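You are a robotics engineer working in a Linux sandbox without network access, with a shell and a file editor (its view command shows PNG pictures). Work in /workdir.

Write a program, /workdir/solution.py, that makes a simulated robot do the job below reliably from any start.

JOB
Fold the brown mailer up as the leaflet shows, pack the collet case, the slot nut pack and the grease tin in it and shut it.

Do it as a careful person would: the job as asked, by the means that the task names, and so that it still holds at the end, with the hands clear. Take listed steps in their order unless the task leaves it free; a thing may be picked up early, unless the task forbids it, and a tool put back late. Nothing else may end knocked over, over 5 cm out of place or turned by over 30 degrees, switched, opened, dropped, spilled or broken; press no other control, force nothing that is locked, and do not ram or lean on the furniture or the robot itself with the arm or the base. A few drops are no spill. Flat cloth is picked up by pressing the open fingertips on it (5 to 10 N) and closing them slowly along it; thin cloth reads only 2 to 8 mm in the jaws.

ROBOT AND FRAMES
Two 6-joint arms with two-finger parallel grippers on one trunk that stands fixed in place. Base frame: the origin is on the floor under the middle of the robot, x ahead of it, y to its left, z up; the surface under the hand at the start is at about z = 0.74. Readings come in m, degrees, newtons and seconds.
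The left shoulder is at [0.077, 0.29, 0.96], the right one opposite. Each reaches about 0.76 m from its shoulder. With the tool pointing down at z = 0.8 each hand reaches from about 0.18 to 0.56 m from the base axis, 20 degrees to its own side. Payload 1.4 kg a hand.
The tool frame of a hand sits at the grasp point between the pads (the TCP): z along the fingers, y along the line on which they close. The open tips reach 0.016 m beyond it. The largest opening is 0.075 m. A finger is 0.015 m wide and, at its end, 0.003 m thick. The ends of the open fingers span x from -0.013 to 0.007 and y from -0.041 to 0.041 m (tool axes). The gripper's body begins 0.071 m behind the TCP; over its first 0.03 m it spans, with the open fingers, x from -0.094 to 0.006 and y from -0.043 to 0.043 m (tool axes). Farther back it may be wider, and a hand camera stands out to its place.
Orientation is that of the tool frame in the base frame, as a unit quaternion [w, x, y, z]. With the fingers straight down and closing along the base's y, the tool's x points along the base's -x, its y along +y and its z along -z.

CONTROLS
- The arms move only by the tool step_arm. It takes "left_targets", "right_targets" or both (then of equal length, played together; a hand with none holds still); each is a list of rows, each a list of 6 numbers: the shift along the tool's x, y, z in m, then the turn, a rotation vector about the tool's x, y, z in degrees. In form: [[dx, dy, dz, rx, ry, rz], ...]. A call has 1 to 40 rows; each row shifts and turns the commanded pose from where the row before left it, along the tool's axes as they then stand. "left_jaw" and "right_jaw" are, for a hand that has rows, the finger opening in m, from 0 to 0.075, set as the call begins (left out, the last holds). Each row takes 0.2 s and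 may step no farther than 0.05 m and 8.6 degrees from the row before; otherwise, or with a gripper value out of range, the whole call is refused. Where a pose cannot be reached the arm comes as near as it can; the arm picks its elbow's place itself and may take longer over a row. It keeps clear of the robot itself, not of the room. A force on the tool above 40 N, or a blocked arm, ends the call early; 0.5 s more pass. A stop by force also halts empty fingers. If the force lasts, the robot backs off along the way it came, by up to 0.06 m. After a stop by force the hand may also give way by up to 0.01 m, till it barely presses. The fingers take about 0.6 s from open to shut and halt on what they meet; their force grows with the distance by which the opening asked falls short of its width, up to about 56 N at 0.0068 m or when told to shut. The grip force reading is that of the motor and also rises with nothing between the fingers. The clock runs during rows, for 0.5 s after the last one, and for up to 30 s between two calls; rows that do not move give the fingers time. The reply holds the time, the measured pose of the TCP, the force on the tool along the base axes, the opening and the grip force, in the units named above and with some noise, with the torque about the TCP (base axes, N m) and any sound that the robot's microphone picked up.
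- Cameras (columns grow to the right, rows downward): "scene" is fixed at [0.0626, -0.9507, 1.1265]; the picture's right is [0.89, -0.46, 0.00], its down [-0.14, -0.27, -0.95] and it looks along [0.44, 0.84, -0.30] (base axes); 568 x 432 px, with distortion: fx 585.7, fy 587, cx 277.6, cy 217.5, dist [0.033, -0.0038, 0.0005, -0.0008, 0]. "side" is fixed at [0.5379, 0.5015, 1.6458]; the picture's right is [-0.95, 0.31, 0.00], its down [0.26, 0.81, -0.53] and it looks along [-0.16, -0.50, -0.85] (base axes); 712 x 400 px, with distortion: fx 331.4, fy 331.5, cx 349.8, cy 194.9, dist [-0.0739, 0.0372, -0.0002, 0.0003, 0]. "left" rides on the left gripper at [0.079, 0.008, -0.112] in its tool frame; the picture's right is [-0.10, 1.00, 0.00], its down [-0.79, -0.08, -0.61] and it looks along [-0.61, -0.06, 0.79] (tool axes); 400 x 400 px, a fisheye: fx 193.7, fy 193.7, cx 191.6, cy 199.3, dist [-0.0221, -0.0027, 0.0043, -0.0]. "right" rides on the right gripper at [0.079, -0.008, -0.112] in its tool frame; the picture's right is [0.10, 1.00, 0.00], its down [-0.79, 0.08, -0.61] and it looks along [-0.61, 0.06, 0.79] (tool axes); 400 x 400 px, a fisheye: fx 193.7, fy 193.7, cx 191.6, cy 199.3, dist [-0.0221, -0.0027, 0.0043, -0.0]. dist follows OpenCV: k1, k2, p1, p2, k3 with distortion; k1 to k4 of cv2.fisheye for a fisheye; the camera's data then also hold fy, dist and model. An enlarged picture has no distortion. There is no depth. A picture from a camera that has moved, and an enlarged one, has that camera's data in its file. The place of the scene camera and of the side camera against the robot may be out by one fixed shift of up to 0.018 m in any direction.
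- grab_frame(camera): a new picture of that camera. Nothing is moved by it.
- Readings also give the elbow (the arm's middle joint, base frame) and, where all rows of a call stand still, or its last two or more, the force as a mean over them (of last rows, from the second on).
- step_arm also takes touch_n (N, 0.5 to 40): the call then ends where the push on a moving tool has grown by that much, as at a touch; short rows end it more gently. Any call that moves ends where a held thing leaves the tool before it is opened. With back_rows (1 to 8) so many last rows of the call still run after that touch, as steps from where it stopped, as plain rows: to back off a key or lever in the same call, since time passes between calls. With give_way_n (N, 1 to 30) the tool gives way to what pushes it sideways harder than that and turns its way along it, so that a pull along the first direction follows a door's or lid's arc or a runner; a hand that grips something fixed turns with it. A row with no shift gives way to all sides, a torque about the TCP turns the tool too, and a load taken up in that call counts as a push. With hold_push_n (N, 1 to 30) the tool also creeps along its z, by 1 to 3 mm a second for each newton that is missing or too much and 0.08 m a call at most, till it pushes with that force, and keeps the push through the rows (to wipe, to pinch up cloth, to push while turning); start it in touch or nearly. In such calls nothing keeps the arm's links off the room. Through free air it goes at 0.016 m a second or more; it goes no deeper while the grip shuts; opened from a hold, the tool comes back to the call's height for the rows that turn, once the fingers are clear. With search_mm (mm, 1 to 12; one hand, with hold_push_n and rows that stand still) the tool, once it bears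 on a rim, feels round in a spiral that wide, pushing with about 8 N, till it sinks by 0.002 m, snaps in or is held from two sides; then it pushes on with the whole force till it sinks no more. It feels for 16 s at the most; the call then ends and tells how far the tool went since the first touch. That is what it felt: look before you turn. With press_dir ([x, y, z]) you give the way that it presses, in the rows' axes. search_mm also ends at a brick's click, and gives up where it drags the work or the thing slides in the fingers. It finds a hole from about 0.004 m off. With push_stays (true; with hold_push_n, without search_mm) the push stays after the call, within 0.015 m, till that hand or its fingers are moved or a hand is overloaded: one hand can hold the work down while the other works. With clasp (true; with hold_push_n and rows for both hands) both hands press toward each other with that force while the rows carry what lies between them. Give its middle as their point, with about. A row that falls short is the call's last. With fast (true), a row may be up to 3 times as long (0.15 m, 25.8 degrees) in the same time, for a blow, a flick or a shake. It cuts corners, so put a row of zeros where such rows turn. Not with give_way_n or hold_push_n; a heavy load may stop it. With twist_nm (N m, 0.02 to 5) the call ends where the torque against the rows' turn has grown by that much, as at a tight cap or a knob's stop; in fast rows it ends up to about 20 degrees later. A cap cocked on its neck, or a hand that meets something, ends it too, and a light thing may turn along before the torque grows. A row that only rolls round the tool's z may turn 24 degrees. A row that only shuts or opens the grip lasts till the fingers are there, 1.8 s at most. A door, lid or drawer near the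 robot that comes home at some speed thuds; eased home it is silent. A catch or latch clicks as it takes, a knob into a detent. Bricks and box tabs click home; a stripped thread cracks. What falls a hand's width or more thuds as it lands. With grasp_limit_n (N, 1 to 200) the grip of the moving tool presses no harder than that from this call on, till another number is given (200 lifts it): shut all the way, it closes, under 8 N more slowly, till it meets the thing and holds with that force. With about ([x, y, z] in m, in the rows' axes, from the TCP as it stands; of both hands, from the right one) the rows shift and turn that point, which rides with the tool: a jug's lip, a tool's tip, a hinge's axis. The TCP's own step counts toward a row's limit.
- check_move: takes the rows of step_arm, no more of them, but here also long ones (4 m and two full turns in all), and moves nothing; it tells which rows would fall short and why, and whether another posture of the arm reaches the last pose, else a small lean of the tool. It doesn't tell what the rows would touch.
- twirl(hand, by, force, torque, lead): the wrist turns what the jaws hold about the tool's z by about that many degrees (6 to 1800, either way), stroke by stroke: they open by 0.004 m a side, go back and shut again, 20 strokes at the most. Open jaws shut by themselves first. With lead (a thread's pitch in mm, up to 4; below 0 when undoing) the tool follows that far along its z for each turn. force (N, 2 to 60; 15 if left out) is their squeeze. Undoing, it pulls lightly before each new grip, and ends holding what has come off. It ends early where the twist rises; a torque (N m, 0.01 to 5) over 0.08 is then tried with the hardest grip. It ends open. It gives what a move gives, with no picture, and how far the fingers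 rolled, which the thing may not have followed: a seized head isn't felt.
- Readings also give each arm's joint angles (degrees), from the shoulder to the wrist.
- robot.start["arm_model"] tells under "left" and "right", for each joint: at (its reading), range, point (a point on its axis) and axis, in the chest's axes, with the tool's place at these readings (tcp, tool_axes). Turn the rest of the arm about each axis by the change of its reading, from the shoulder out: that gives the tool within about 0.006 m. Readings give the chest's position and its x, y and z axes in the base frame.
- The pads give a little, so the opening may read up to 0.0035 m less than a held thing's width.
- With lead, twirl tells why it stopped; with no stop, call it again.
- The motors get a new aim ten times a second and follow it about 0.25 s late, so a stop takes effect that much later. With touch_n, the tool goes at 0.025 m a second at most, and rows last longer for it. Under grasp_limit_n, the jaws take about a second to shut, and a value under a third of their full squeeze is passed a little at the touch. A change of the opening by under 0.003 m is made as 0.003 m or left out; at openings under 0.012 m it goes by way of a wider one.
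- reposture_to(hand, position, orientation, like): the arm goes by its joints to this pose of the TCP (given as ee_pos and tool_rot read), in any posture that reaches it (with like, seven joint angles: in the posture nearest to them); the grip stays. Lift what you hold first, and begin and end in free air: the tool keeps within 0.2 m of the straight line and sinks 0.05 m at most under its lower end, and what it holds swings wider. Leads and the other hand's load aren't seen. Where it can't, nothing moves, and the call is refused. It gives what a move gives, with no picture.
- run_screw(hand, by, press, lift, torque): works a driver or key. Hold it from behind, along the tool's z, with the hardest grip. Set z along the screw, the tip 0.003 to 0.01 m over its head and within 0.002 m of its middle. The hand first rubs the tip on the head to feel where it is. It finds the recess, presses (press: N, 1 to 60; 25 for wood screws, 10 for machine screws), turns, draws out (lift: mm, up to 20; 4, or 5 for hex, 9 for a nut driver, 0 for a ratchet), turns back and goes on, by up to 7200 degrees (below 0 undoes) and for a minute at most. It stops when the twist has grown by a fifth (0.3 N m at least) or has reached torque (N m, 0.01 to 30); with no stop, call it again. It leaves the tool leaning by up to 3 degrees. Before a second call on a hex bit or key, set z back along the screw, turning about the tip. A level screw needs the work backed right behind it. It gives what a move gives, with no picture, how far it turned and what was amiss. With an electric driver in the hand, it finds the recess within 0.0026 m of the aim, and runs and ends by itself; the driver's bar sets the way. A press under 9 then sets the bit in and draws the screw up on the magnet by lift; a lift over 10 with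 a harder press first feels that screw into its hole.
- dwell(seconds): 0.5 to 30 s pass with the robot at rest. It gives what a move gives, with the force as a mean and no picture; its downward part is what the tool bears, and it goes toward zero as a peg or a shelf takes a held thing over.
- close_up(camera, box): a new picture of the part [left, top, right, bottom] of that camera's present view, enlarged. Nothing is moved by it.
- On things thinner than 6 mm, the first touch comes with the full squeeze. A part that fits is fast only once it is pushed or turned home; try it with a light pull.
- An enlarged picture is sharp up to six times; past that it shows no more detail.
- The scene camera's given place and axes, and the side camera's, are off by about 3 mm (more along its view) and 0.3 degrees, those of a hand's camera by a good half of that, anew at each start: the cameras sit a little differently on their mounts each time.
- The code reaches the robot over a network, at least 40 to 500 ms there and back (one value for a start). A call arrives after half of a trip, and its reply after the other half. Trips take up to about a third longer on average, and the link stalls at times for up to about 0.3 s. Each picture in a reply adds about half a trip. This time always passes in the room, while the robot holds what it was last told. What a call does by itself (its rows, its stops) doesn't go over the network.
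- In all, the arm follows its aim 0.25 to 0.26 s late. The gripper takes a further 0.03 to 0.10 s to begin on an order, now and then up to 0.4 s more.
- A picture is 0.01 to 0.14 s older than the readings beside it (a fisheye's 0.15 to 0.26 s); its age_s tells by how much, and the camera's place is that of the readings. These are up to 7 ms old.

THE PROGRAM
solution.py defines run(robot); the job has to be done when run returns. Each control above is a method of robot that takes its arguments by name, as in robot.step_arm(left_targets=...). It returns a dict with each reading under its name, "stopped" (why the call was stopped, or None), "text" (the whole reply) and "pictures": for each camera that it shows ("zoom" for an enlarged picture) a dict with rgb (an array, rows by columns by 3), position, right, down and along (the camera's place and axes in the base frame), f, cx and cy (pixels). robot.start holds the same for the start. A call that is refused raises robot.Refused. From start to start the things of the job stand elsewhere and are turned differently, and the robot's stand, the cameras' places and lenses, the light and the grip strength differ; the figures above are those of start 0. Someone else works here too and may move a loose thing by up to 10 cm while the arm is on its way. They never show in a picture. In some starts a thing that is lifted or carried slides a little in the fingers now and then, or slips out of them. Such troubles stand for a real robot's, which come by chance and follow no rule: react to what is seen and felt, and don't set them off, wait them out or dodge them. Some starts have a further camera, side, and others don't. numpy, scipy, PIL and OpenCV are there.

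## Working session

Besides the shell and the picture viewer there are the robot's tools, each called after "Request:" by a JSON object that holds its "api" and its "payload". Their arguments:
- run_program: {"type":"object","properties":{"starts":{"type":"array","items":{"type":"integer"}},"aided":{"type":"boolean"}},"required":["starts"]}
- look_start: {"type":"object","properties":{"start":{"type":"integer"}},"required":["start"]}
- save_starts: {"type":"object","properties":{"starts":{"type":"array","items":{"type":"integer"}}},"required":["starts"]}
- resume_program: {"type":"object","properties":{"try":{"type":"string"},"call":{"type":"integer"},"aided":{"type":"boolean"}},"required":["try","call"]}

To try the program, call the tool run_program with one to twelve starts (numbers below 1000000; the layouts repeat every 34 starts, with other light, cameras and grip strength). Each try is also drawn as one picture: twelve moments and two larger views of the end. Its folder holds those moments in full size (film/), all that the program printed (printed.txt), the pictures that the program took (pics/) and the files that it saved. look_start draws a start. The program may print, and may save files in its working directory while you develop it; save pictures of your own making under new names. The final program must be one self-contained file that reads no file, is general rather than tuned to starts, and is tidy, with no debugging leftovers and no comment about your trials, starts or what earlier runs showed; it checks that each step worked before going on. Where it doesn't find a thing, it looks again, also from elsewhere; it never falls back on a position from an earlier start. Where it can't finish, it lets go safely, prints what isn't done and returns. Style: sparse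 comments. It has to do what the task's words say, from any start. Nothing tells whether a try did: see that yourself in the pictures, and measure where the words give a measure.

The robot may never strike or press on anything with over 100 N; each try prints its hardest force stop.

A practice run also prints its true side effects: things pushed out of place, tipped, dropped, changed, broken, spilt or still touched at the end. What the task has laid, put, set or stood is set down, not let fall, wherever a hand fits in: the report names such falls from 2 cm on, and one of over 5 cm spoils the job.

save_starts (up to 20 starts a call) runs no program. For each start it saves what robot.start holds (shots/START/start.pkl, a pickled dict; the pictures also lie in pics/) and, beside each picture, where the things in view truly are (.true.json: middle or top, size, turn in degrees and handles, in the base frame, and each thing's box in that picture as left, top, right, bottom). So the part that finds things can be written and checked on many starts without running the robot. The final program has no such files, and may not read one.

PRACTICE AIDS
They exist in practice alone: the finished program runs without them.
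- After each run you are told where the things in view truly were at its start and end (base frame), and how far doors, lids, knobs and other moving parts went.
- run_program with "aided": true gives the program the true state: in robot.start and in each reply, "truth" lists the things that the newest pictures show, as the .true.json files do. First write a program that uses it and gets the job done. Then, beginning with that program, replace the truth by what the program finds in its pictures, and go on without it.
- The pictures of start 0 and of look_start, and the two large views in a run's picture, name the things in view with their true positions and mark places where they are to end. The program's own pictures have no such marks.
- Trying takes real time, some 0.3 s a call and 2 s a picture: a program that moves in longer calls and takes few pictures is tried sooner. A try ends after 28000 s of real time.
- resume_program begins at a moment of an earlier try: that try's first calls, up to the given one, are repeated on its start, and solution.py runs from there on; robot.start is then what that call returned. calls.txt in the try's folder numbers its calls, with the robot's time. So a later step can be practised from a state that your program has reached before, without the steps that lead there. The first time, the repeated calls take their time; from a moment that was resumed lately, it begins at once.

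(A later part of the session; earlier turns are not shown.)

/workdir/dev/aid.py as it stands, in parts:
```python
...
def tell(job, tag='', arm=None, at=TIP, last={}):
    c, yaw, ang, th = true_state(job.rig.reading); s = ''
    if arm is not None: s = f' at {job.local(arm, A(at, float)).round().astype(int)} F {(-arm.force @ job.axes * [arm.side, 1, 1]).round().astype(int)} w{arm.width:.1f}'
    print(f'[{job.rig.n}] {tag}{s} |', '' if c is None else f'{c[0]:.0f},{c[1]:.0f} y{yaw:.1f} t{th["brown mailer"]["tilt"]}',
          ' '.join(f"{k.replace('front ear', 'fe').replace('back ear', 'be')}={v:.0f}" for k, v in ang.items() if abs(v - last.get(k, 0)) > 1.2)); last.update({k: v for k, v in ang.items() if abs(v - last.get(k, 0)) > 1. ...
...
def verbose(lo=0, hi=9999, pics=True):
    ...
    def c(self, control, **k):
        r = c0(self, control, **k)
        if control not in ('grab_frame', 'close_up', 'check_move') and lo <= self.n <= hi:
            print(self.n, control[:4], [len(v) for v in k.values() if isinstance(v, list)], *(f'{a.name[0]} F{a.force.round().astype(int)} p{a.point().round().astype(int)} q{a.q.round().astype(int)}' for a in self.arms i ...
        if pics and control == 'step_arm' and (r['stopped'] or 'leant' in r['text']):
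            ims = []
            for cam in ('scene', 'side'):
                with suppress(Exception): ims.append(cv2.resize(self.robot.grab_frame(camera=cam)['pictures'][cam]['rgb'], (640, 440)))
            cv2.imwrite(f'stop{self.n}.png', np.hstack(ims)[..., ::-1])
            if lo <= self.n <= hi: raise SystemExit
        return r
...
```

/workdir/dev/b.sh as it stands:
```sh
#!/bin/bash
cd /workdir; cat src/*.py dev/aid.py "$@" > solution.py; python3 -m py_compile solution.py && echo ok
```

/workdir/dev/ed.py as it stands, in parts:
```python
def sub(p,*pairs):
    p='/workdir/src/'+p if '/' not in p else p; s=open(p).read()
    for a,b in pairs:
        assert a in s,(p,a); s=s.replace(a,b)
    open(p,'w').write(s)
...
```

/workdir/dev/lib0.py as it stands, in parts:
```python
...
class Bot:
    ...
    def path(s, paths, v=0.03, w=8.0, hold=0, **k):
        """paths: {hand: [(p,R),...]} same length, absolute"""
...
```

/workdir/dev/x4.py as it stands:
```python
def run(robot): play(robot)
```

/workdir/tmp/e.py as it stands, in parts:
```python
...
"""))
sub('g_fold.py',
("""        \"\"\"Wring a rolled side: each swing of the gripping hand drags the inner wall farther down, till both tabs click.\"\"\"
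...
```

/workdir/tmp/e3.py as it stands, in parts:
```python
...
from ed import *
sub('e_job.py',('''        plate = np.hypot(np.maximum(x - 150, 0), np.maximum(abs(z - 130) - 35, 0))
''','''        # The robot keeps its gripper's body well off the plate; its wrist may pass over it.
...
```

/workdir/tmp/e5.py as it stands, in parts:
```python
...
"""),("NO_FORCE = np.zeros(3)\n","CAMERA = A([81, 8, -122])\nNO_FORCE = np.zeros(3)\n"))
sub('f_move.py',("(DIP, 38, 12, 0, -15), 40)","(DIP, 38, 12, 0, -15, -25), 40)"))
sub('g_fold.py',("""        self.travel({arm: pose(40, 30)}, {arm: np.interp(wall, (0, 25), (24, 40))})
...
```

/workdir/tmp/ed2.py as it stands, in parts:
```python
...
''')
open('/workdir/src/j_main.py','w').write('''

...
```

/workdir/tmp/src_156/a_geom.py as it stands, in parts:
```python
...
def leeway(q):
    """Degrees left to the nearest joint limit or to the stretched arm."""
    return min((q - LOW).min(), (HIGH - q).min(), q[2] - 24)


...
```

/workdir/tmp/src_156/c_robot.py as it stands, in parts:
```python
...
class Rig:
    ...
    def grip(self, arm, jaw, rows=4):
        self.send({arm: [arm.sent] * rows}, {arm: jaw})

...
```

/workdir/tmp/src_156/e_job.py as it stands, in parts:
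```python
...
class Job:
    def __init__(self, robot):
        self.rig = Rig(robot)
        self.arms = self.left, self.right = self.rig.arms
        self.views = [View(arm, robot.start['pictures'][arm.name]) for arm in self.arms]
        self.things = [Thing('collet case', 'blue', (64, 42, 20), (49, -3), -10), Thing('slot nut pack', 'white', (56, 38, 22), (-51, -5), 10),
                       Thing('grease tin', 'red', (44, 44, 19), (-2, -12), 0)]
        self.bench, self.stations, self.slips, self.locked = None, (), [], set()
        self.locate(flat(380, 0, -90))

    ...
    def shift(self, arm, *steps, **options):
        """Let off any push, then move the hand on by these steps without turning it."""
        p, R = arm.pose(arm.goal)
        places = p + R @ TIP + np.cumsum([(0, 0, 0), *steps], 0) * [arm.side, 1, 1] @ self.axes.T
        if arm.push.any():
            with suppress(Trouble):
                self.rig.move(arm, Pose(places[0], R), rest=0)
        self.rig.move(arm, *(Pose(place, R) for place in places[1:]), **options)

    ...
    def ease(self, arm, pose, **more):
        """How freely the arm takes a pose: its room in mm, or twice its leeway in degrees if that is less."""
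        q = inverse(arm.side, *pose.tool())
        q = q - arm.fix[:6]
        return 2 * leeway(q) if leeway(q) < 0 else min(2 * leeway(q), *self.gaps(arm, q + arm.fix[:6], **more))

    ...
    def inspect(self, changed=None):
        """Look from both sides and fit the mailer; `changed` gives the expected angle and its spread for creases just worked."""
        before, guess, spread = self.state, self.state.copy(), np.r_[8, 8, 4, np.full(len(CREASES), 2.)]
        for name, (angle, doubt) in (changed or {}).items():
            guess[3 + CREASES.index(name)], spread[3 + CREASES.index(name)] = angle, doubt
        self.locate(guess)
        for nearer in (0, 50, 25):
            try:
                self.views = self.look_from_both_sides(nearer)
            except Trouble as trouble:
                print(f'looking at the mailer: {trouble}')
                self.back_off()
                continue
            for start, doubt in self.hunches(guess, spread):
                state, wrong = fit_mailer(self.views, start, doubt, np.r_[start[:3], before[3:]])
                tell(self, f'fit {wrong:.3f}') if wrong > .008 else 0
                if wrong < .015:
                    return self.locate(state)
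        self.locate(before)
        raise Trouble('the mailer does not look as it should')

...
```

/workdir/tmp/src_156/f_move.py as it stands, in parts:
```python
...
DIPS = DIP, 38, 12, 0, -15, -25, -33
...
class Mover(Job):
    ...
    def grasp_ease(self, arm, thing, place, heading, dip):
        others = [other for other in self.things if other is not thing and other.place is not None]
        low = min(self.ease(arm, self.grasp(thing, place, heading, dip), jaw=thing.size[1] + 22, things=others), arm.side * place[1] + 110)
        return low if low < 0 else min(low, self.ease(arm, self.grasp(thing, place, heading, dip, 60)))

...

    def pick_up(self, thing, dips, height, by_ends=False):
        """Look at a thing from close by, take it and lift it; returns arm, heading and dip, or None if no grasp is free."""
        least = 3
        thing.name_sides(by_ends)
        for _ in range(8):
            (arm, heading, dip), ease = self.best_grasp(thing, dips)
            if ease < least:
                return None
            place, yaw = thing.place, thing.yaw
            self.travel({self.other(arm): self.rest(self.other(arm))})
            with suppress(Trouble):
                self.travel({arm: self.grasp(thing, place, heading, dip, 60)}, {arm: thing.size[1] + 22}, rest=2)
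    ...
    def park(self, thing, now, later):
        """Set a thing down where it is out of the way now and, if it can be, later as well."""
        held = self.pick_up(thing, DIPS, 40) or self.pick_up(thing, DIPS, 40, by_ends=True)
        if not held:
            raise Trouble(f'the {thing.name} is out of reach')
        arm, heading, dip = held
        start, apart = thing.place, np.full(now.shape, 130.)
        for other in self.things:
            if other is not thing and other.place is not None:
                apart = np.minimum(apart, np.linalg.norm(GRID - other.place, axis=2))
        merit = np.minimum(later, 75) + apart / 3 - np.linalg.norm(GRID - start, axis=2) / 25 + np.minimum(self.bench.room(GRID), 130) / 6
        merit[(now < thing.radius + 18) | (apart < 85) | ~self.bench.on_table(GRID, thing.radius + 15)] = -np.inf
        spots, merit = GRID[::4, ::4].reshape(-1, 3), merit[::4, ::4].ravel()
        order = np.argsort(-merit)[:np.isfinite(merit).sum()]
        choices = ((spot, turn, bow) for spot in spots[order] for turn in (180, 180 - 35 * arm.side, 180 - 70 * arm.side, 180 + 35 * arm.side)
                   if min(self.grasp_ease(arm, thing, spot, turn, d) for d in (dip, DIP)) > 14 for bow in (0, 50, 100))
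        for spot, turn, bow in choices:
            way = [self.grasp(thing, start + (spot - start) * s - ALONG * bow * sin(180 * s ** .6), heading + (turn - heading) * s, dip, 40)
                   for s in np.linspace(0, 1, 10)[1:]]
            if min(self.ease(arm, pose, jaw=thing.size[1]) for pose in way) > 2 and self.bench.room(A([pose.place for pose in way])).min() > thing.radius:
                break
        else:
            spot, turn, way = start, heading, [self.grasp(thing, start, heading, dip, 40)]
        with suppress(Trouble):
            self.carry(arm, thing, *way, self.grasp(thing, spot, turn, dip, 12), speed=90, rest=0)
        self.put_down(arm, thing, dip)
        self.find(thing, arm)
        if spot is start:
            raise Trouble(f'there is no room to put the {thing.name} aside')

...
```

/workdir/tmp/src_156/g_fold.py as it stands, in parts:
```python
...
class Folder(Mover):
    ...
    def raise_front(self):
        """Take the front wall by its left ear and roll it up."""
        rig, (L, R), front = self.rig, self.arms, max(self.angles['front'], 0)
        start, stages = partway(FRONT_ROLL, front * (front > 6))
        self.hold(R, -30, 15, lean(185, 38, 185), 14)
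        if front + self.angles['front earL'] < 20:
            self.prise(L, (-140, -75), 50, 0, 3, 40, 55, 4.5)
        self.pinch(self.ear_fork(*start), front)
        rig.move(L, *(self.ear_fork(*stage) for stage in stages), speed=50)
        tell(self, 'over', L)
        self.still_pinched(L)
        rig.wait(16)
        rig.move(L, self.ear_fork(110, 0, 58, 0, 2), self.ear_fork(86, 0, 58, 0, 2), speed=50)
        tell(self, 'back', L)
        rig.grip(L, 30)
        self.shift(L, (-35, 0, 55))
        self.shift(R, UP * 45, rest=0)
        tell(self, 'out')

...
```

```bash
cd /workdir; python3 - <<'E'
import sys; sys.path.insert(0,'dev')
from ed import *
sub('g_fold.py', ("""        tell(self, 'back', L)
        rig.grip(L, 30)
""", """        tell(self, 'back', L)
        rig.grip(L, 8)
        rig.grip(L, 30)
"""))
sub('f_move.py', ("def pick_up(self, thing, dips, height, by_ends=False):", "def pick_up(self, thing, dips, height, by_ends=False, least=3):"),
    ("        least = 3\n        thing.name_sides", "        thing.name_sides"),
    ("""        held = self.pick_up(thing, DIPS, 40) or self.pick_up(thing, DIPS, 40, by_ends=True)
""", """        held = next(filter(None, (self.pick_up(thing, DIPS, 40, by_ends, least) for least in (3, -10) for by_ends in (False, True))), None)
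"""),
    ("return low if low < 0 else min(low,", "return low if low < -10 else min(low,"))
sub('e_job.py', ("return 2 * leeway(q) if leeway(q) < 0 else", "return 2 * leeway(q) if leeway(q) < -5 else"),
    ("self.bench, self.stations, self.slips, self.locked = None, (), [], set()", "self.bench, self.work_area, self.aimed = None, None, None\n        self.stations, self.slips, self.locked = (), [], set()"))
sub('j_main.py', ("    except Trouble as trouble:\n", "    except Exception as trouble:\n"), ("with suppress(Trouble):", "with suppress(Exception):"))
E
cat src/a_geom.py src/b_model.py src/d_vision.py; cat dev/aid.py
```

```text
"""Fold the roll-end mailer, pack the three things in it and shut it.

Lengths are in mm and angles in degrees; world z is 0 on the table top.
"""
import re
from contextlib import suppress

import cv2
import numpy as np
from scipy.ndimage import map_coordinates
from scipy.optimize import least_squares
from scipy.spatial.transform import Rotation

A = np.array
TABLE = A([0, 0, 740.])
UP = A([0, 0, 1.])


class Trouble(Exception):
    """A move or a step has gone wrong."""


# ---------------------------------------------------------------- geometry
def sin(a):
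    return np.sin(np.radians(a))


def cos(a):
    return np.cos(np.radians(a))


def unit(v):
    return A(v, float) / np.linalg.norm(v)


def wrap(a):
    return (a + 180) % 360 - 180


def rot(v):
    return cv2.Rodrigues(np.radians(A(v, float)))[0]


def rotvec(R):
    return np.degrees(Rotation.from_matrix(R).as_rotvec())


def Rx(a):
    return rot([a, 0, 0])


def Ry(a):
    return rot([0, a, 0])


def Rz(a):
    return rot([0, 0, a])


def aim(z, x):
    """Tool orientation with the fingers along z and the camera toward x."""
    z = unit(z)
    x = unit(x - z * np.dot(x, z))
    return np.c_[x, np.cross(z, x), z]


# ---------------------------------------------------------------- arm kinematics
LEFT, RIGHT = 1, -1
DOWN = np.diag([-1., 1, -1])
FLANGE = A([[0, 0, 1.], [0, 1, 0], [-1, 0, 0]])
WRIST = A([44, 0, 166.5])
LOW = A([-148, -88, 16, -88, 2, -118.])
HIGH = A([173, 118, 175, 88, 178, 118.])
STIFFNESS = A([80, 80, 80, 10, 10, 10.]) * 1000 * np.pi / 180


def forward(side, q):
    """Tool place and orientation, and a point and the axis of each joint."""
    p = A([60, 300 * side, 220.])
    points, axes = [p], [-side * UP]
    R = Rz(-side * q[0])
    for link, bend in (((20, 0, 0), q[1]), ((0, 0, 264), q[2] - 90), ((245, 0, 60), q[3])):
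        p = p + R @ link
        points.append(p)
        axes.append(R[:, 1])
        R = R @ Ry(bend)
    p = p + R[:, 0] * 74
    axes.append(side * R[:, 2])
    R = R @ Rz(side * (q[4] - 90))
    axes.append(-side * R[:, 0])
    R = R @ Rx(-side * q[5]) @ FLANGE
    return p + R @ WRIST, R, A(points + [p, p]), A(axes)


def inverse(side, p, R):
    """Joint angles for a tool pose; out of reach, the third is below its range."""
    w = p - R @ WRIST - [60, 300 * side, 220]
    turn = np.degrees(np.arctan2(w[1], w[0]))
    M = Rz(-turn) @ R @ FLANGE.T
    pitch = np.arctan2(-M[2, 0], M[0, 0])
    r, z = np.hypot(w[0], w[1]) - 20 - 74 * np.cos(pitch), w[2] + 74 * np.sin(pitch)
    upper, lower = 264, np.hypot(245, 60)
    c = (r * r + z * z - upper ** 2 - lower ** 2) / (2 * upper * lower)
    elbow = np.arccos(np.clip(c, -1, 1))
    q2 = np.arctan2(r, z) - np.arctan2(lower * np.sin(elbow), upper + lower * np.cos(elbow))
    q3 = elbow + np.arctan2(60, 245)
    q = np.degrees([0, q2, q3, pitch - q2 - q3 + np.pi / 2, np.pi / 2 + side * np.arcsin(np.clip(M[1, 0], -1, 1)),
                    -side * np.arctan2(-M[1, 2], M[1, 1])])
    q[0] = -side * turn
    if c > 1:
        q[2] -= 20 * (c - 1)
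    return q


def in_range(side, q, at):
    """Joint angles with the wrist's within their ranges; the others keep the tool point `at` in its place."""
    p, R = forward(side, q)[:2]
    place, q = p + R @ at, np.r_[q[:3], np.clip(q, LOW, HIGH)[3:]]
    for _ in range(3):
        p, R, points, axes = forward(side, q)
        miss = place - p - R @ at
        if miss @ miss > .01:
            q[:3] += np.degrees(np.linalg.lstsq(np.cross(axes, p + R @ at - points)[:3].T, miss, rcond=.05)[0])
    return q


def leeway(q):
    """Degrees left to the nearest joint limit or to the stretched arm."""
    return min((q - LOW).min(), (HIGH - q).min(), q[2] - 24)


def hull(side, q, jaw):
    """Centres and radii of spheres that cover the fingers, the gripper, its camera and the wrist."""
    p, R, points, axes = forward(side, q)
    half = A([(0, jaw / 2, 10, 8), (-18, jaw / 2 + 4, -8, 10), (-45, jaw / 2 + 5, -26, 12), (-82, 34, -62, 22), (-10, 32, -70, 18)])
    hand = np.vstack([half, half * (1, -1, 1, 1), (81, 8 * side, -122, 26), (-44, 0, -125, 36)])
    wrist = points[4], points[4] + side * axes[4] * 80, points[3], (2 * points[3] + points[2]) / 3
    return np.vstack([p + hand[:, :3] @ R.T, wrist]), np.r_[hand[:, 3], 42, 52, 48, 36]


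def lean(toward, tilt, camera):
    """Fingers down, the wrist tilted toward one compass angle and the camera turned toward another."""
    return rot(tilt * A([-sin(toward), cos(toward), 0])) @ Rz(camera + 180) @ DOWN


def askew(outward, tilt, camera, dip):
    """Jaws along a compass direction and tilted that way, then dipped toward the camera."""
    return rot(dip * A([-sin(camera), cos(camera), 0])) @ lean(outward, tilt, camera)


def fingertip(R, way, jaw):
    """Lower corner of the pad of that finger which lies toward `way`."""
    return A([6, np.sign(R[:, 1] @ way) * jaw / 2, 16])


# ---------------------------------------------------------------- the mailer
# Its frame: u along the length, v toward the lid, z up. L is the end with u < 0.
def _mirror(outline):
    return [(-u, v) for u, v in outline[::-1]]


def _both(outline):
    return outline + _mirror(outline)


def _panels():
    ear = [(90, 57), (136.5, 57), (140, 60.5), (140, 88.5), (115.5, 102.6), (90, 105)]
    wing = [(82, 108.5), (95, 111), (104, 118), (114, 131), (125.8, 154), (125.8, 189), (82, 204.5)]
    panels = {
        'base': (None, (0, 0), (0, 1), _both([(93.2, -54), (93.2, 54)])),
        'front': ('base', (0, -54), (0, -1), _both([(90, -106.6), (90, -54)])),
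        'back': ('base', (0, 54), (0, 1), _both([(90, 54), (90, 107.1)])),
        'lid': ('back', (0, 107.1), (0, 1), _both([(82, 107.1), (82, 211.7)])),
        'tuck': ('lid', (0, 211.7), (0, 1), _both([(77.3, 211.7), (77.3, 240), (74, 248), (68, 254.5), (56, 257.3)]))}
    for end, s in (('L', -1), ('R', 1)):
        for name, parent, crease, outline in (
                ('front ear', 'front', 90, [(u, -v) for u, v in ear[::-1]]),
                ('back ear', 'back', 90, ear),
                ('wing', 'lid', 82, wing),
                ('outer', 'base', 93.2, [(93.2, -55.3), (146.3, -55.3), (146.3, 55.3), (93.2, 55.3)]),
                ('top', 'outer' + end, 146.3, [(146.3, -52), (153.1, -51.6), (153.1, 51.6), (146.3, 52)]),
                ('inner', 'top' + end, 153.1, [(153.1, -51.6), (204.2, -48.3), (204.2, 48.3), (153.1, 51.6)])):
            panels[name + end] = parent, (crease * s, 0), (s, 0), outline if s > 0 else _mirror(outline)
    return panels


# name: parent, point on the crease, way from the crease to the free edge, outline
PANELS = _panels()
NAMES = list(PANELS)
CREASES = NAMES[1:]
HALF = 1.5


def panel_frames(angles):
    """Rotation and shift that take each panel's flat (u, v, 0) into the mailer's frame."""
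    frames = {'base': (np.eye(3), UP * HALF)}
    for name in CREASES:
        parent, (u, v), (du, dv), _ = PANELS[name]
        R, t = frames[parent]
        turn, p = rot(A([dv, -du, 0]) * angles.get(name, 0.)), A([u, v, 0.])
        frames[name] = R @ turn, t + R @ (p - turn @ p)
    return frames


# ---------------------------------------------------------------- seeing
def climb(score, x, steps, halvings=4):
    """Pattern search for the highest score."""
    x = A(x, float)
    best = score(x)
    for moves in np.diag(A(steps, float))[np.flatnonzero(steps)] * .5 ** np.arange(halvings)[:, None, None]:
        for _ in range(8):
            before = best
            for move in (*moves, *-moves):
                value = score(x + move)
                if value > best:
                    x, best = x + move, value
            if best == before:
                break
    return x, best


def trace(outline, spacing):
    """Points along a closed outline, each with its outward normal."""
    points = []
    for a, b in zip(A(outline, float), np.roll(outline, -1, 0)):
        n = 1 + int(np.linalg.norm(b - a) / spacing)
        points += [(*(a + (b - a) * k / n), *unit((b - a)[::-1] * (1, -1)), k > 0) for k in range(n)]
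    return A(points)


class View:
    """A hand camera's picture: its true pose, and its pixels sorted by colour."""

    def __init__(self, arm, picture):
        self.arm, self.q, self.way, self.lens = arm, arm.q, arm.way, picture
        self.eye, self.axes = self.pose(arm.fix)
        rgb = picture['rgb'].astype('f4')
        self.warmth = rgb[..., 0] - rgb[..., 1]
        r, g, b = np.log(cv2.GaussianBlur(rgb, (0, 0), .7) + 8).transpose(2, 0, 1)
        # The green mat sets the white balance. In a camera's first picture it is the greenest large area.
        shades, greenness = np.dstack([r - g + .52, b - g + .23, g]), 2 * g - r - b
        if arm.balance is None:
            arm.balance = np.median(shades[greenness > np.percentile(greenness, 96) - .12], 0)
        mat = (abs(shades - arm.balance) < (.16, .2, .9)).all(2)
        red, blue, light = (shades - (np.median(shades[mat], 0) if mat.sum() > 2000 else arm.balance) - (.52, .23, 0)).transpose(2, 0, 1)
        self.mat = (red < -.33) & (blue < -.05) & (light > -1.1)
        self.green = (red < -.13) & (blue < -.07) & (light > -1.1)
        glare = (rgb.max(2) > 245) & (rgb.min(2) > 180)
        self.card = (red > .05) & (red < .42) & (blue < -.13) & (light > -.9) & ~glare
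        self.colours = {'red': (red > .5) & (light > -1.3), 'blue': (blue > .13) & (red < -.1) & (light > -1.7) & ~glare,
                        'white': (abs(red) < .13) & (abs(blue + .03) < .12) & (light > .22) | glare}
        self.mailer = self.card.astype('f4') - self.green

    def pose(self, fix):
        p, R = true_pose(self.arm.side, self.q, self.way, fix)
        return p + R @ (self.arm.mount[0] + fix[12:15]), R @ rot(fix[15:]) @ self.arm.mount[1]

    def pixels(self, points, nudge=np.zeros(6)):
        """Columns and rows at which world points appear, with the camera shifted and turned by `nudge`."""
        p = (points - self.eye - nudge[:3]) @ (rot(nudge[3:]) @ self.axes)
        r = np.hypot(p[..., 0], p[..., 1]) + 1e-9
        t, k = np.minimum(np.arctan2(r, p[..., 2]), 1.3), self.lens['dist']
        scale = t * np.polyval([*k[::-1], 1], t * t) / r
        return p[..., :2] * scale[..., None] * (self.lens['f'], self.lens['fy']) + (self.lens['cx'], self.lens['cy'])

    def sample(self, image, pixels):
        return map_coordinates(image.astype('f4'), (pixels[..., 1], pixels[..., 0]), order=1)

    def stencil(self, polygons):
        mask = np.zeros(self.card.shape, 'u1')
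        for polygon in polygons:
            cv2.fillPoly(mask, [(polygon * 16).astype('i4')], 1, shift=4)
        return mask

    def overlap(self, image, polygons):
        return image[self.stencil(polygons) > 0].sum()


RIMS = [trace(PANELS[name][3], 7) for name in NAMES]
OWNER = np.repeat(np.arange(len(NAMES)), [len(rim) for rim in RIMS])
CUTS = np.cumsum([len(rim) for rim in RIMS])[:-1]
RIM = np.vstack(RIMS)
# Corners, the thumb notch and the tabs give no clean edge.
CLEAN = (RIM[:, 4] > 0) & ~((abs(RIM[:, 0]) < 14) & (RIM[:, 1] < -100)) & ~((abs(RIM[:, 0]) > 203) & (abs(abs(RIM[:, 1]) - 27.5) < 14))
FACES = A([np.c_[RIM[:, :2] - RIM[:, 2:4] * inset, np.full(len(RIM), z)] for inset, z in ((0, HALF), (0, -HALF), (3, 0))])


def rims(state):
    """Points round every panel (both faces, and a little inside) for x, y, yaw and the crease angles."""
    turns, shifts = map(A, zip(*panel_frames(dict(zip(CREASES, state[3:]))).values()))
    return (np.einsum('nij,knj->kni', turns[OWNER], FACES) + shifts[OWNER]) @ Rz(state[2]).T + (*state[:2], 0)


def panels(pixels):
    return np.split(pixels[0], CUTS) + np.split(pixels[1], CUTS)


def find_edges(view, pixels, reach):
    """Rim points on the silhouette, their normals, and how far out along these the card meets green."""
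    along = np.roll(pixels[0], -1, 0) - pixels[0]
    normal = along[:, ::-1] * (1, -1) / (np.linalg.norm(along, axis=1)[:, None] + 1e-9)
    depth = (pixels * normal).sum(2)
    normal *= np.where(depth[0] + depth[1] > 2 * depth[2], 1, -1)[:, None]
    face = (pixels[:2] * normal).sum(2).argmax(0)
    point = pixels[face, np.arange(len(face))]
    stencil = view.stencil(panels(pixels))
    index = np.flatnonzero(CLEAN & (view.sample(stencil, point + 2.5 * normal) + view.sample(stencil, point + 5 * normal) < .1))
    offsets = np.arange(-reach - 2.5, reach + 2.6, .5)
    line = point[index, None] + normal[index, None] * offsets[:, None]
    warmth, card, green = (view.sample(image, line) for image in (view.warmth, view.card, view.green))
    drop = (warmth[:, 3:-7] - warmth[:, 7:-3]) * (card[:, :-10] > .5) * (green[:, 10:] > .5)
    row, at = np.arange(len(index)), drop[:, 1:-1].argmax(1) + 1
    before, peak, after = (drop[row, at + k] for k in (-1, 0, 1))
    found = peak > 7
    offset = offsets[5 + at] + .25 * np.clip((before - after) / np.minimum(before - 2 * peak + after, -1e-6), -1, 1)
    return (face[index[found]], index[found]), normal[index[found]], offset[found]


def fit_edges(views, draw, x, prior, spread, reaches=(8, 5, 3, 2, 2)):
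    """Bend the parameters x, of which draw() gives the rim pixels in each view, to the edges seen."""
    x, free = A(x, float), np.flatnonzero(spread)
    stiff = 1 / A(spread, float)[free] ** 2
    for reach in reaches:
        pixels, moved = draw(x), [draw(x + step) for step in np.eye(len(x))[free] * .1]
        slopes, offsets = [], []
        for k, view in enumerate(views):
            pick, normal, offset = find_edges(view, pixels[k], reach)
            slopes.append(A([((m[k][pick] - pixels[k][pick]) * normal).sum(1) / .1 for m in moved]).T)
            offsets.append(offset)
        J, offset, step = np.vstack(slopes), np.concatenate(offsets), np.zeros(len(free))
        for _ in range(8):
            weight = (4 / reach) ** 2 / (1 + ((offset - J @ step) / (reach / 5)) ** 2)
            information = (J.T * weight) @ J + np.diag(stiff)
            step = np.linalg.solve(information, (J.T * weight) @ offset + stiff * (prior - x)[free])
        x[free] += step
    return x, information, int((abs(offset - J @ step) < .7).sum())


def misfit(views, pixels):
    """Share of the drawn mailer that shows green."""
    drawn = [cv2.erode(view.stencil(panels(p)), np.ones((4, 4))) > 0 for view, p in zip(views, pixels)]
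    green, card = (sum(image[mask].sum() for image, mask in zip(images, drawn))
                   for images in ([v.green for v in views], [v.card for v in views]))
    return green / (green + card + 1)


def agreement(views, state):
    """Card-coloured less green pixels within the mailer as drawn."""
    points = rims(state)
    return sum(view.overlap(view.mailer, panels(view.pixels(points))) for view in views)


def fit_mailer(views, guess, spread, before):
    """The mailer's state that best explains the views, and the share of it that they contradict."""
    def draw(state):
        points = rims(state)
        return [view.pixels(points) for view in views]

    def score(state):
< truncated lines 360-481 >
...argin) & (y < self.left - margin) & (y > self.right + margin)


class Thing:
    """One of the things to pack: its looks, where it lies, and its berth in the mailer."""

    def __init__(self, name, colour, size, berth, tilt):
        self.name, self.colour, self.size, self.berth, self.tilt = name, colour, A(size, float), berth, tilt
        self.round = size[0] == size[1]
        self.radius = size[0] / 2 if self.round else np.hypot(*size[:2]) / 2
        self.place, self.yaw = None, 0.
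        outline = [(cos(a), sin(a)) for a in range(0, 360, 20)] if self.round else [(1, 1), (-1, 1), (-1, -1), (1, -1)]
        self.corners = A([(x / 2, y / 2, z) for z in (1, .66 * self.round) for x, y in outline]) * self.size

    def name_sides(self, by_ends):
        """The jaws close across its second size: make that its width, or its length to take it by its ends."""
        if (self.size[1] > self.size[0]) != by_ends:
            self.size, self.corners, self.yaw = self.size[[1, 0, 2]], self.corners[:, [1, 0, 2]], self.yaw + 90

    def points(self):
        top = self.corners[:len(self.corners) // 2]
        return np.linspace(top, np.roll(top, 1, 0), 1 if self.round else 6).reshape(-1, 3) * (1, 1, .7) @ Rz(self.yaw).T + self.place

    def outline(self, view, x, y, yaw, scale=1.):
        return cv2.convexHull(view.pixels(self.corners * (scale, scale, 1) @ Rz(yaw).T + (x, y, 0)).astype('f4'))[:, 0]

    def search(self, views, allowed):
        """Roughly where its colour shows as a patch of its own size, if anywhere."""
        def share(image, width):
            return cv2.blur(image, (width // CELL, width // CELL))

        def seen(images):
            return plan_view(views, images, self.size[2])

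        bright = seen([view.green | view.card | np.any(list(view.colours.values()), 0) for view in views]) + .3
        own, blue = (seen([view.colours[colour] for view in views]) / bright for colour in (self.colour, 'blue'))
        score = share(own, 45) - share(own, 105) - (self.colour != 'blue') * 3 * share(blue, 55)
        score[~allowed] = 0
        return GRID.reshape(-1, 3)[score.argmax()] if score.max() > .07 else None

    def refine(self, views, allowed, near):
        """Fit its outline near a place; False if it is not there."""
        if near is None:
            return False
        images = [np.any(list(view.colours.values()), 0) + 1. * view.colours[self.colour] - 2 * (view.mat | view.card) for view in views]

        def score(x):
            return sum(view.overlap(image, [self.outline(view, *x)]) for view, image in zip(views, images))

        turns = (0,) if self.round else (0, 45, 90, 135)
        x, best = max((climb(score, (*near[:2], self.yaw + turn), (8, 8, 0 if self.round else 16), 5) for turn in turns), key=lambda fit: fit[1])
        own, around = (sum(v.overlap(v.colours[self.colour], [self.outline(v, *x, scale)]) for v in views) for scale in (1, 1.7))
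        other = sum(v.overlap(v.mat | v.card, [self.outline(v, *x)]) for v in views)
        if own < 20 or own < 1.5 * other or around > 1.7 * own or not allowed[tuple(cells(A([*x[:2], 0])))]:
            return False
        self.place, self.yaw = A([*x[:2], 0]), x[2]
        return True


# ---------------------------------------------------------------- practice aids
import pickle, json, time
np.set_printoptions(precision=1, suppress=True, linewidth=200)
SHORT = {'front wall': 'front', 'back wall': 'back', 'lid': 'lid', 'tuck flap': 'tuck'}
for _w, _e in (('left', 'L'), ('right', 'R')):
    SHORT.update({f'{_w} front ear': 'front ear' + _e, f'{_w} back ear': 'back ear' + _e, f'{_w} lid wing': 'wing' + _e,
                  f'{_w} outer wall': 'outer' + _e, f'{_w} wall top': 'top' + _e, f'{_w} inner wall': 'inner' + _e})
def true_state(reading):
    th = {t['name']: t for t in reading.get('truth', [])}; m = th.get('brown mailer')
    ang = {SHORT[n[13:]]: t['now'] for n, t in th.items() if 'now' in t and n[13:] in SHORT}
    if m is None: return None, None, ang, th
    c = A(m['centre']) * 1000 - TABLE; yaw = m['yaw']; fr = panel_frames(ang); num = 0
    for n, t in th.items():
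        k = SHORT.get(n[13:])
        if k and 'pivot' in t and k[:3] in ('out', 'top') and (k[0] == 'o' or 'outer' + k[-1] in ang):
            R, s = fr[k]; l = R @ [*PANELS[k][1], 0] + s; d = A(t['pivot']) * 1000 - TABLE - c
            num += complex(d[0], d[1]) * complex(l[0], l[1]).conjugate()
    if abs(num) > 1e4: yaw = yaw + np.clip(wrap(np.degrees(np.angle(num)) - yaw), -.5, .5)
    B = Rz(yaw); loc = lambda n, k: (A(th['brown mailer ' + n][k]) * 1000 - TABLE - A([c[0], c[1], 0])) @ B
    for w, sg in (('back', 1), ('front', -1)):
        for e in ('left', 'right'):
            if w not in ang and f'brown mailer {e} {w} ear' in th:
                a = A(th[f'brown mailer {e} {w} ear']['axis']) @ B * (1 if e == 'left' else -1); ang[w] = np.degrees(np.arctan2(a[2] * sg, a[1]))
    for e in ('left', 'right'):
        if f'brown mailer {e} lid wing' in th:
            a = A(th[f'brown mailer {e} lid wing']['axis']) @ B * (1 if e == 'left' else -1); tot = np.degrees(np.arctan2(a[2], a[1]))
            if 'back' in ang and 'lid' not in ang: ang['lid'] = wrap(tot - ang['back'])
            if 'lid' in ang and 'back' not in ang: ang['back'] = wrap(tot - ang['lid'])
    return c, yaw, dict(sorted(ang.items(), key=lambda i: NAMES.index(i[0]))), th
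def tell(job, tag='', arm=None, at=TIP, last={}):
    c, yaw, ang, th = true_state(job.rig.reading); s = ''
    if arm is not None: s = f' at {job.local(arm, A(at, float)).round().astype(int)} F {(-arm.force @ job.axes * [arm.side, 1, 1]).round().astype(int)} w{arm.width:.1f}'
    print(f'[{job.rig.n}] {tag}{s} |', '' if c is None else f'{c[0]:.0f},{c[1]:.0f} y{yaw:.1f} t{th["brown mailer"]["tilt"]}',
          ' '.join(f"{k.replace('front ear', 'fe').replace('back ear', 'be')}={v:.0f}" for k, v in ang.items() if abs(v - last.get(k, 0)) > 1.2)); last.update({k: v for k, v in ang.items() if abs(v - last.get(k, 0)) > 1.2})
def see(job):
    c, yaw, ang, th = true_state(job.rig.reading)
    if c is not None: job.centre, job.axes = A([c[0], c[1], 0]), Rz(yaw)
    job.angles.update(ang)
    for t in job.things:
        if t.name in th: t.place, t.yaw = (A(th[t.name]['centre']) * 1000 - TABLE) * [1, 1, 0], th[t.name]['yaw']
def where(job):
    c, yaw, ang, th = true_state(job.rig.reading); c, B = (job.centre, job.axes) if c is None else (c * [1, 1, 0], Rz(yaw))
    return {t.name[:4]: ((((A(th[t.name]['centre']) * 1000 - TABLE) - c) @ B).round().astype(int).tolist(), th[t.name]['tilt']) for t in job.things if t.name in th}
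_call = Rig.call; NEAR = []; JOB = []
_row = Arm.row
def _watched(self, q, *a):
    if JOB and JOB[0].bench:
        c, r = hull(self.side, q + self.fix[:6], self.jaw); g = JOB[0].bench.room(c) - r; NEAR.append((g.min(), self.name, g.argmin()))
    return _row(self, q, *a)
Arm.row = _watched
def _counted(self, control, **k):
    r = _call(self, control, **k); self.n += 1
    if NEAR:
        g, name, i = min(NEAR); NEAR.clear()
        if g < 6: print(f'  [{self.n}] near {name} sphere {i} {g:.0f}')
    if r.get('stopped'): print(f'  [{self.n}] stopped:', r['stopped'][:110])
    odd = [l for l in r.get('text', '').split('\n') if l.strip() and not l.startswith(('t:', 'left_', 'right_', 'chest', 'left joints allow', 'right joints allow', 'truth', 'stops so far'))]
    if odd and control not in ('close_up', 'grab_frame') and not r.get('stopped') and (control != 'check_move' or 'fall short' in r['text'] or 'heard' in r['text']): print(f'  [{self.n}] text:', ' / '.join(odd).replace('out of reach, approached as far as the arm can', 'short')[:200])
    snd = [l for l in r.get('text', '').split('\n') if re.search('click|sound|thud|hear', l)]
    if snd and r.get('stopped'): print(f'  [{self.n}] SOUND', snd[0][:100])
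    self.bad += bool(r.get('stopped') or 'out of reach' in r.get('text', '') or 'fall short' in r.get('text', ''))
    if self.bad > 14: raise SystemExit
    return r
Rig.call = _counted; Rig.n = 0; Rig.bad = 0
def snap(job, cam='scene', P=(0, 30, 50), half=170, name=None):
    c = job.cams.get(cam) or job.cams['scene']; cam = cam if cam in job.cams else 'scene'
    d = (job.centre + job.axes @ A(P, float) + TABLE) / 1000 - c['position']; z = d @ c['along']
    x = d @ c['right'] / z * c['f'] + c['cx']; y = d @ c['down'] / z * c['f'] + c['cy']; r = half / 1000 / z * c['f']; H, W = c['rgb'].shape[:2]
    im = job.rig.call('close_up', camera=cam, box=[int(max(0, x - r)), int(max(0, y - r * .75)), int(min(W, x + r)), int(min(H, y + r * .75))])['pictures']['zoom']['rgb']
    job.snaps.append(cv2.putText(cv2.resize(im, (480, 360), interpolation=cv2.INTER_AREA), f'{job.rig.n} {name or ""}', (4, 16), 0, .55, (255, 255, 0), 1))
    S = job.snaps + [job.snaps[0] * 0] * (-len(job.snaps) % 3)
    cv2.imwrite('snaps.png', np.vstack([np.hstack(S[i:i + 3]) for i in range(0, len(S), 3)])[..., ::-1])
def save(job, tag):
    d = dict(arms=[{k: v for k, v in a.__dict__.items() if k != 'sent'} for a in job.arms], things=[t.__dict__ for t in job.things], bench=job.bench.__dict__, n=job.rig.n, cams=job.cams,
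             rest={k: v for k, v in job.__dict__.items() if k in ('state', 'work_area', 'gauge', 'slips')})
    pickle.dump(d, open(f'state_{tag}.pkl', 'wb')); print(f'== saved {tag} at call {job.rig.n} t={job.rig.reading["t"]:.0f}')
def begin(robot, run=None, tag=None):
    st = robot.start
    if run: robot.start = pickle.load(open('/workdir/shots/9/start.pkl', 'rb'))
    job = Closer(robot); JOB.append(job); job.snaps = []; job.gauge = np.zeros(3); job.cams = {k: v for k, v in st.get('pictures', {}).items() if k in ('scene', 'side')}
    if run:
        d = pickle.load(open(f'/workdir/runs/{run}/state_{tag}.pkl', 'rb')); job.rig.n = d['n']; job.cams = d['cams']; job.rig.reading = robot.start = st
        for o, v in zip([*job.arms, *job.things], d['arms'] + d['things']): o.__dict__.update(v)
        for a, v in zip(job.arms, d['arms']): a.balance = v.get('balance')
        job.bench = Bench.__new__(Bench); job.bench.__dict__.update(d['bench']); job.__dict__.update(d['rest']); job.locate(job.state); job.choose_stations()
        job.locked = {a for a in job.arms if job.side_angles(a).sum() > 255}
        if 'left_ee_pos' in st:
            for a in job.arms: a.read(st)
    return job
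def compare(job, tag='seen'):
    c, yaw, ang, th = true_state(job.rig.reading)
    if c is None: return print(f'[{job.rig.n}] {tag}', job.state[:3], {k: round(v) for k, v in job.angles.items() if abs(v) > 3})
    e = job.state[:3] - (*c[:2], yaw); e[2] = wrap(e[2])
    print(f'[{job.rig.n}] {tag} {job.state[:3]} err {e}', ' '.join(f"{k.replace('front ear', 'fe').replace('back ear', 'be')}={v:.0f}/{job.angles[k]:.0f}" for k, v in ang.items() if abs(v - job.angles[k]) > 3))
def spy(cls, name, after):
    f = getattr(cls, name)
    def g(self, *a, **k):
        r = f(self, *a, **k); after(self, r, *a); return r
    setattr(cls, name, g)
def _found(job, r, t, arm=None):
    th = true_state(job.rig.reading)[3]
    if arm and t.name in th: print(f'[{job.rig.n}] {t.name[:6]} {t.place[:2]} err {t.place[:2] - A(th[t.name]["centre"][:2]) * 1000} {0 if t.round else wrap(2 * (t.yaw - th[t.name]["yaw"])) / 2:.0f}')
spy(Job, 'inspect', lambda job, r, *a: compare(job)); spy(Mover, 'find', _found)
spy(Mover, 'drag', lambda job, r, c, d, p: tell(job, f'drag {c[0][:, :2].round().astype(int).tolist()} {d} {p[0]} -> {p[-1]}'))
def zoom(job, arm, P, half, size=720):
    c = job.rig.call('grab_frame', camera=arm.name)['pictures'][arm.name]
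    d = (job.centre + job.axes @ A(P, float) + TABLE) / 1000 - c['position']; x, y, z = d @ c['right'], d @ c['down'], d @ c['along']
    r = np.hypot(x, y); th = np.arctan2(r, z); u, v = c['cx'] + c['f'] * th * x / r, c['cy'] + c['f'] * th * y / r; h = half / 1000 / np.linalg.norm(d) * c['f']
    im = job.rig.call('close_up', camera=arm.name, box=[int(max(0, u - h)), int(max(0, v - h)), int(min(400, u + h)), int(min(400, v + h))])['pictures']['zoom']
    job.zooms = getattr(job, 'zooms', []) + [cv2.resize(im['rgb'], (size, size))]; cv2.imwrite('zooms.png', np.hstack(job.zooms)[..., ::-1]); return im
STAGES = dict(s='survey', a='arrange', f='fold_front', b='fold_back', e='fold_ears', w='fold_sides', p='pack', z='shut')
def play(robot, stages='safbewpz', run=None, tag=None, fresh=True):
    import traceback
    job = begin(robot, run, tag)
    try:
        if run and fresh:
            for a in job.arms: a.reset(); a.adrift = True
            job.inspect()
        for k in stages:
            getattr(job, STAGES[k])()
            if k == 's': compare(job); job.choose_stations(); print('stations', *(s.goal for s in job.stations))
            save(job, k)
        if 'z' in stages: job.back_off(); job.withdraw()
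    except Exception as e:
        print('FAILED', repr(e), [(f.name, f.lineno) for f in traceback.extract_tb(e.__traceback__)][1:]); tell(job)
    except SystemExit: print('too many stops')
    sys.stdout.flush(); open('log.txt', 'w').write(''.join(LOG)); _print(''.join(LOG[-3:])[-400:])
    return job
import sys, builtins, io
LOG = []; _print = builtins.print
def print(*a, **k):
    b = io.StringIO(); _print(*a, **k, file=b); LOG.append(b.getvalue()); open('log.txt', 'a').write(b.getvalue())
def follow(job, base={}):
    c, yaw, ang, th = true_state(job.rig.reading); now = A([c[0], c[1], yaw]); base.setdefault('d', job.state[:3] - now)
    job.locate(np.r_[now + base['d'], job.state[3:]])
def fine(job, arm, tag):
    ang = true_state(job.rig.reading)[2]; e = END[arm.side]; o, t, i = (ang.get(k + e, np.nan) for k in SIDE)
    u = -93.2 - 53.1 * cos(o) - 6.8 * cos(o + t) - 54.4 * cos(o + t + i); z = 1.5 + 53.1 * sin(o) + 6.8 * sin(o + t) + 54.4 * sin(o + t + i)
    print(f'[{job.rig.n}] {tag} at {job.local(arm).round().astype(int)} Fz{-arm.force[2]:.0f} w{arm.width:.1f} g{job.rig.reading[arm.name + "_gripper_force"]} | {o} {t} {i} tab {u:.2f} {z:.2f} f{ang.get("front", 0):.0f} b{ang.get("back", 0):.0f}')
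def verbose(lo=0, hi=9999, pics=True):
    c0 = Rig.call
    def c(self, control, **k):
        r = c0(self, control, **k)
        if control not in ('grab_frame', 'close_up', 'check_move') and lo <= self.n <= hi:
            print(self.n, control[:4], [len(v) for v in k.values() if isinstance(v, list)], *(f'{a.name[0]} F{a.force.round().astype(int)} p{a.point().round().astype(int)} q{a.q.round().astype(int)}' for a in self.arms if a.name + '_targets' in k or r['stopped']))
        if pics and control == 'step_arm' and (r['stopped'] or 'leant' in r['text']):
            ims = []
            for cam in ('scene', 'side'):
                with suppress(Exception): ims.append(cv2.resize(self.robot.grab_frame(camera=cam)['pictures'][cam]['rgb'], (640, 440)))
            cv2.imwrite(f'stop{self.n}.png', np.hstack(ims)[..., ::-1])
            if lo <= self.n <= hi: raise SystemExit
        return r
    Rig.call = c
```

```bash
cd /workdir; dev/b.sh dev/x4.py
```

```text
ok
```

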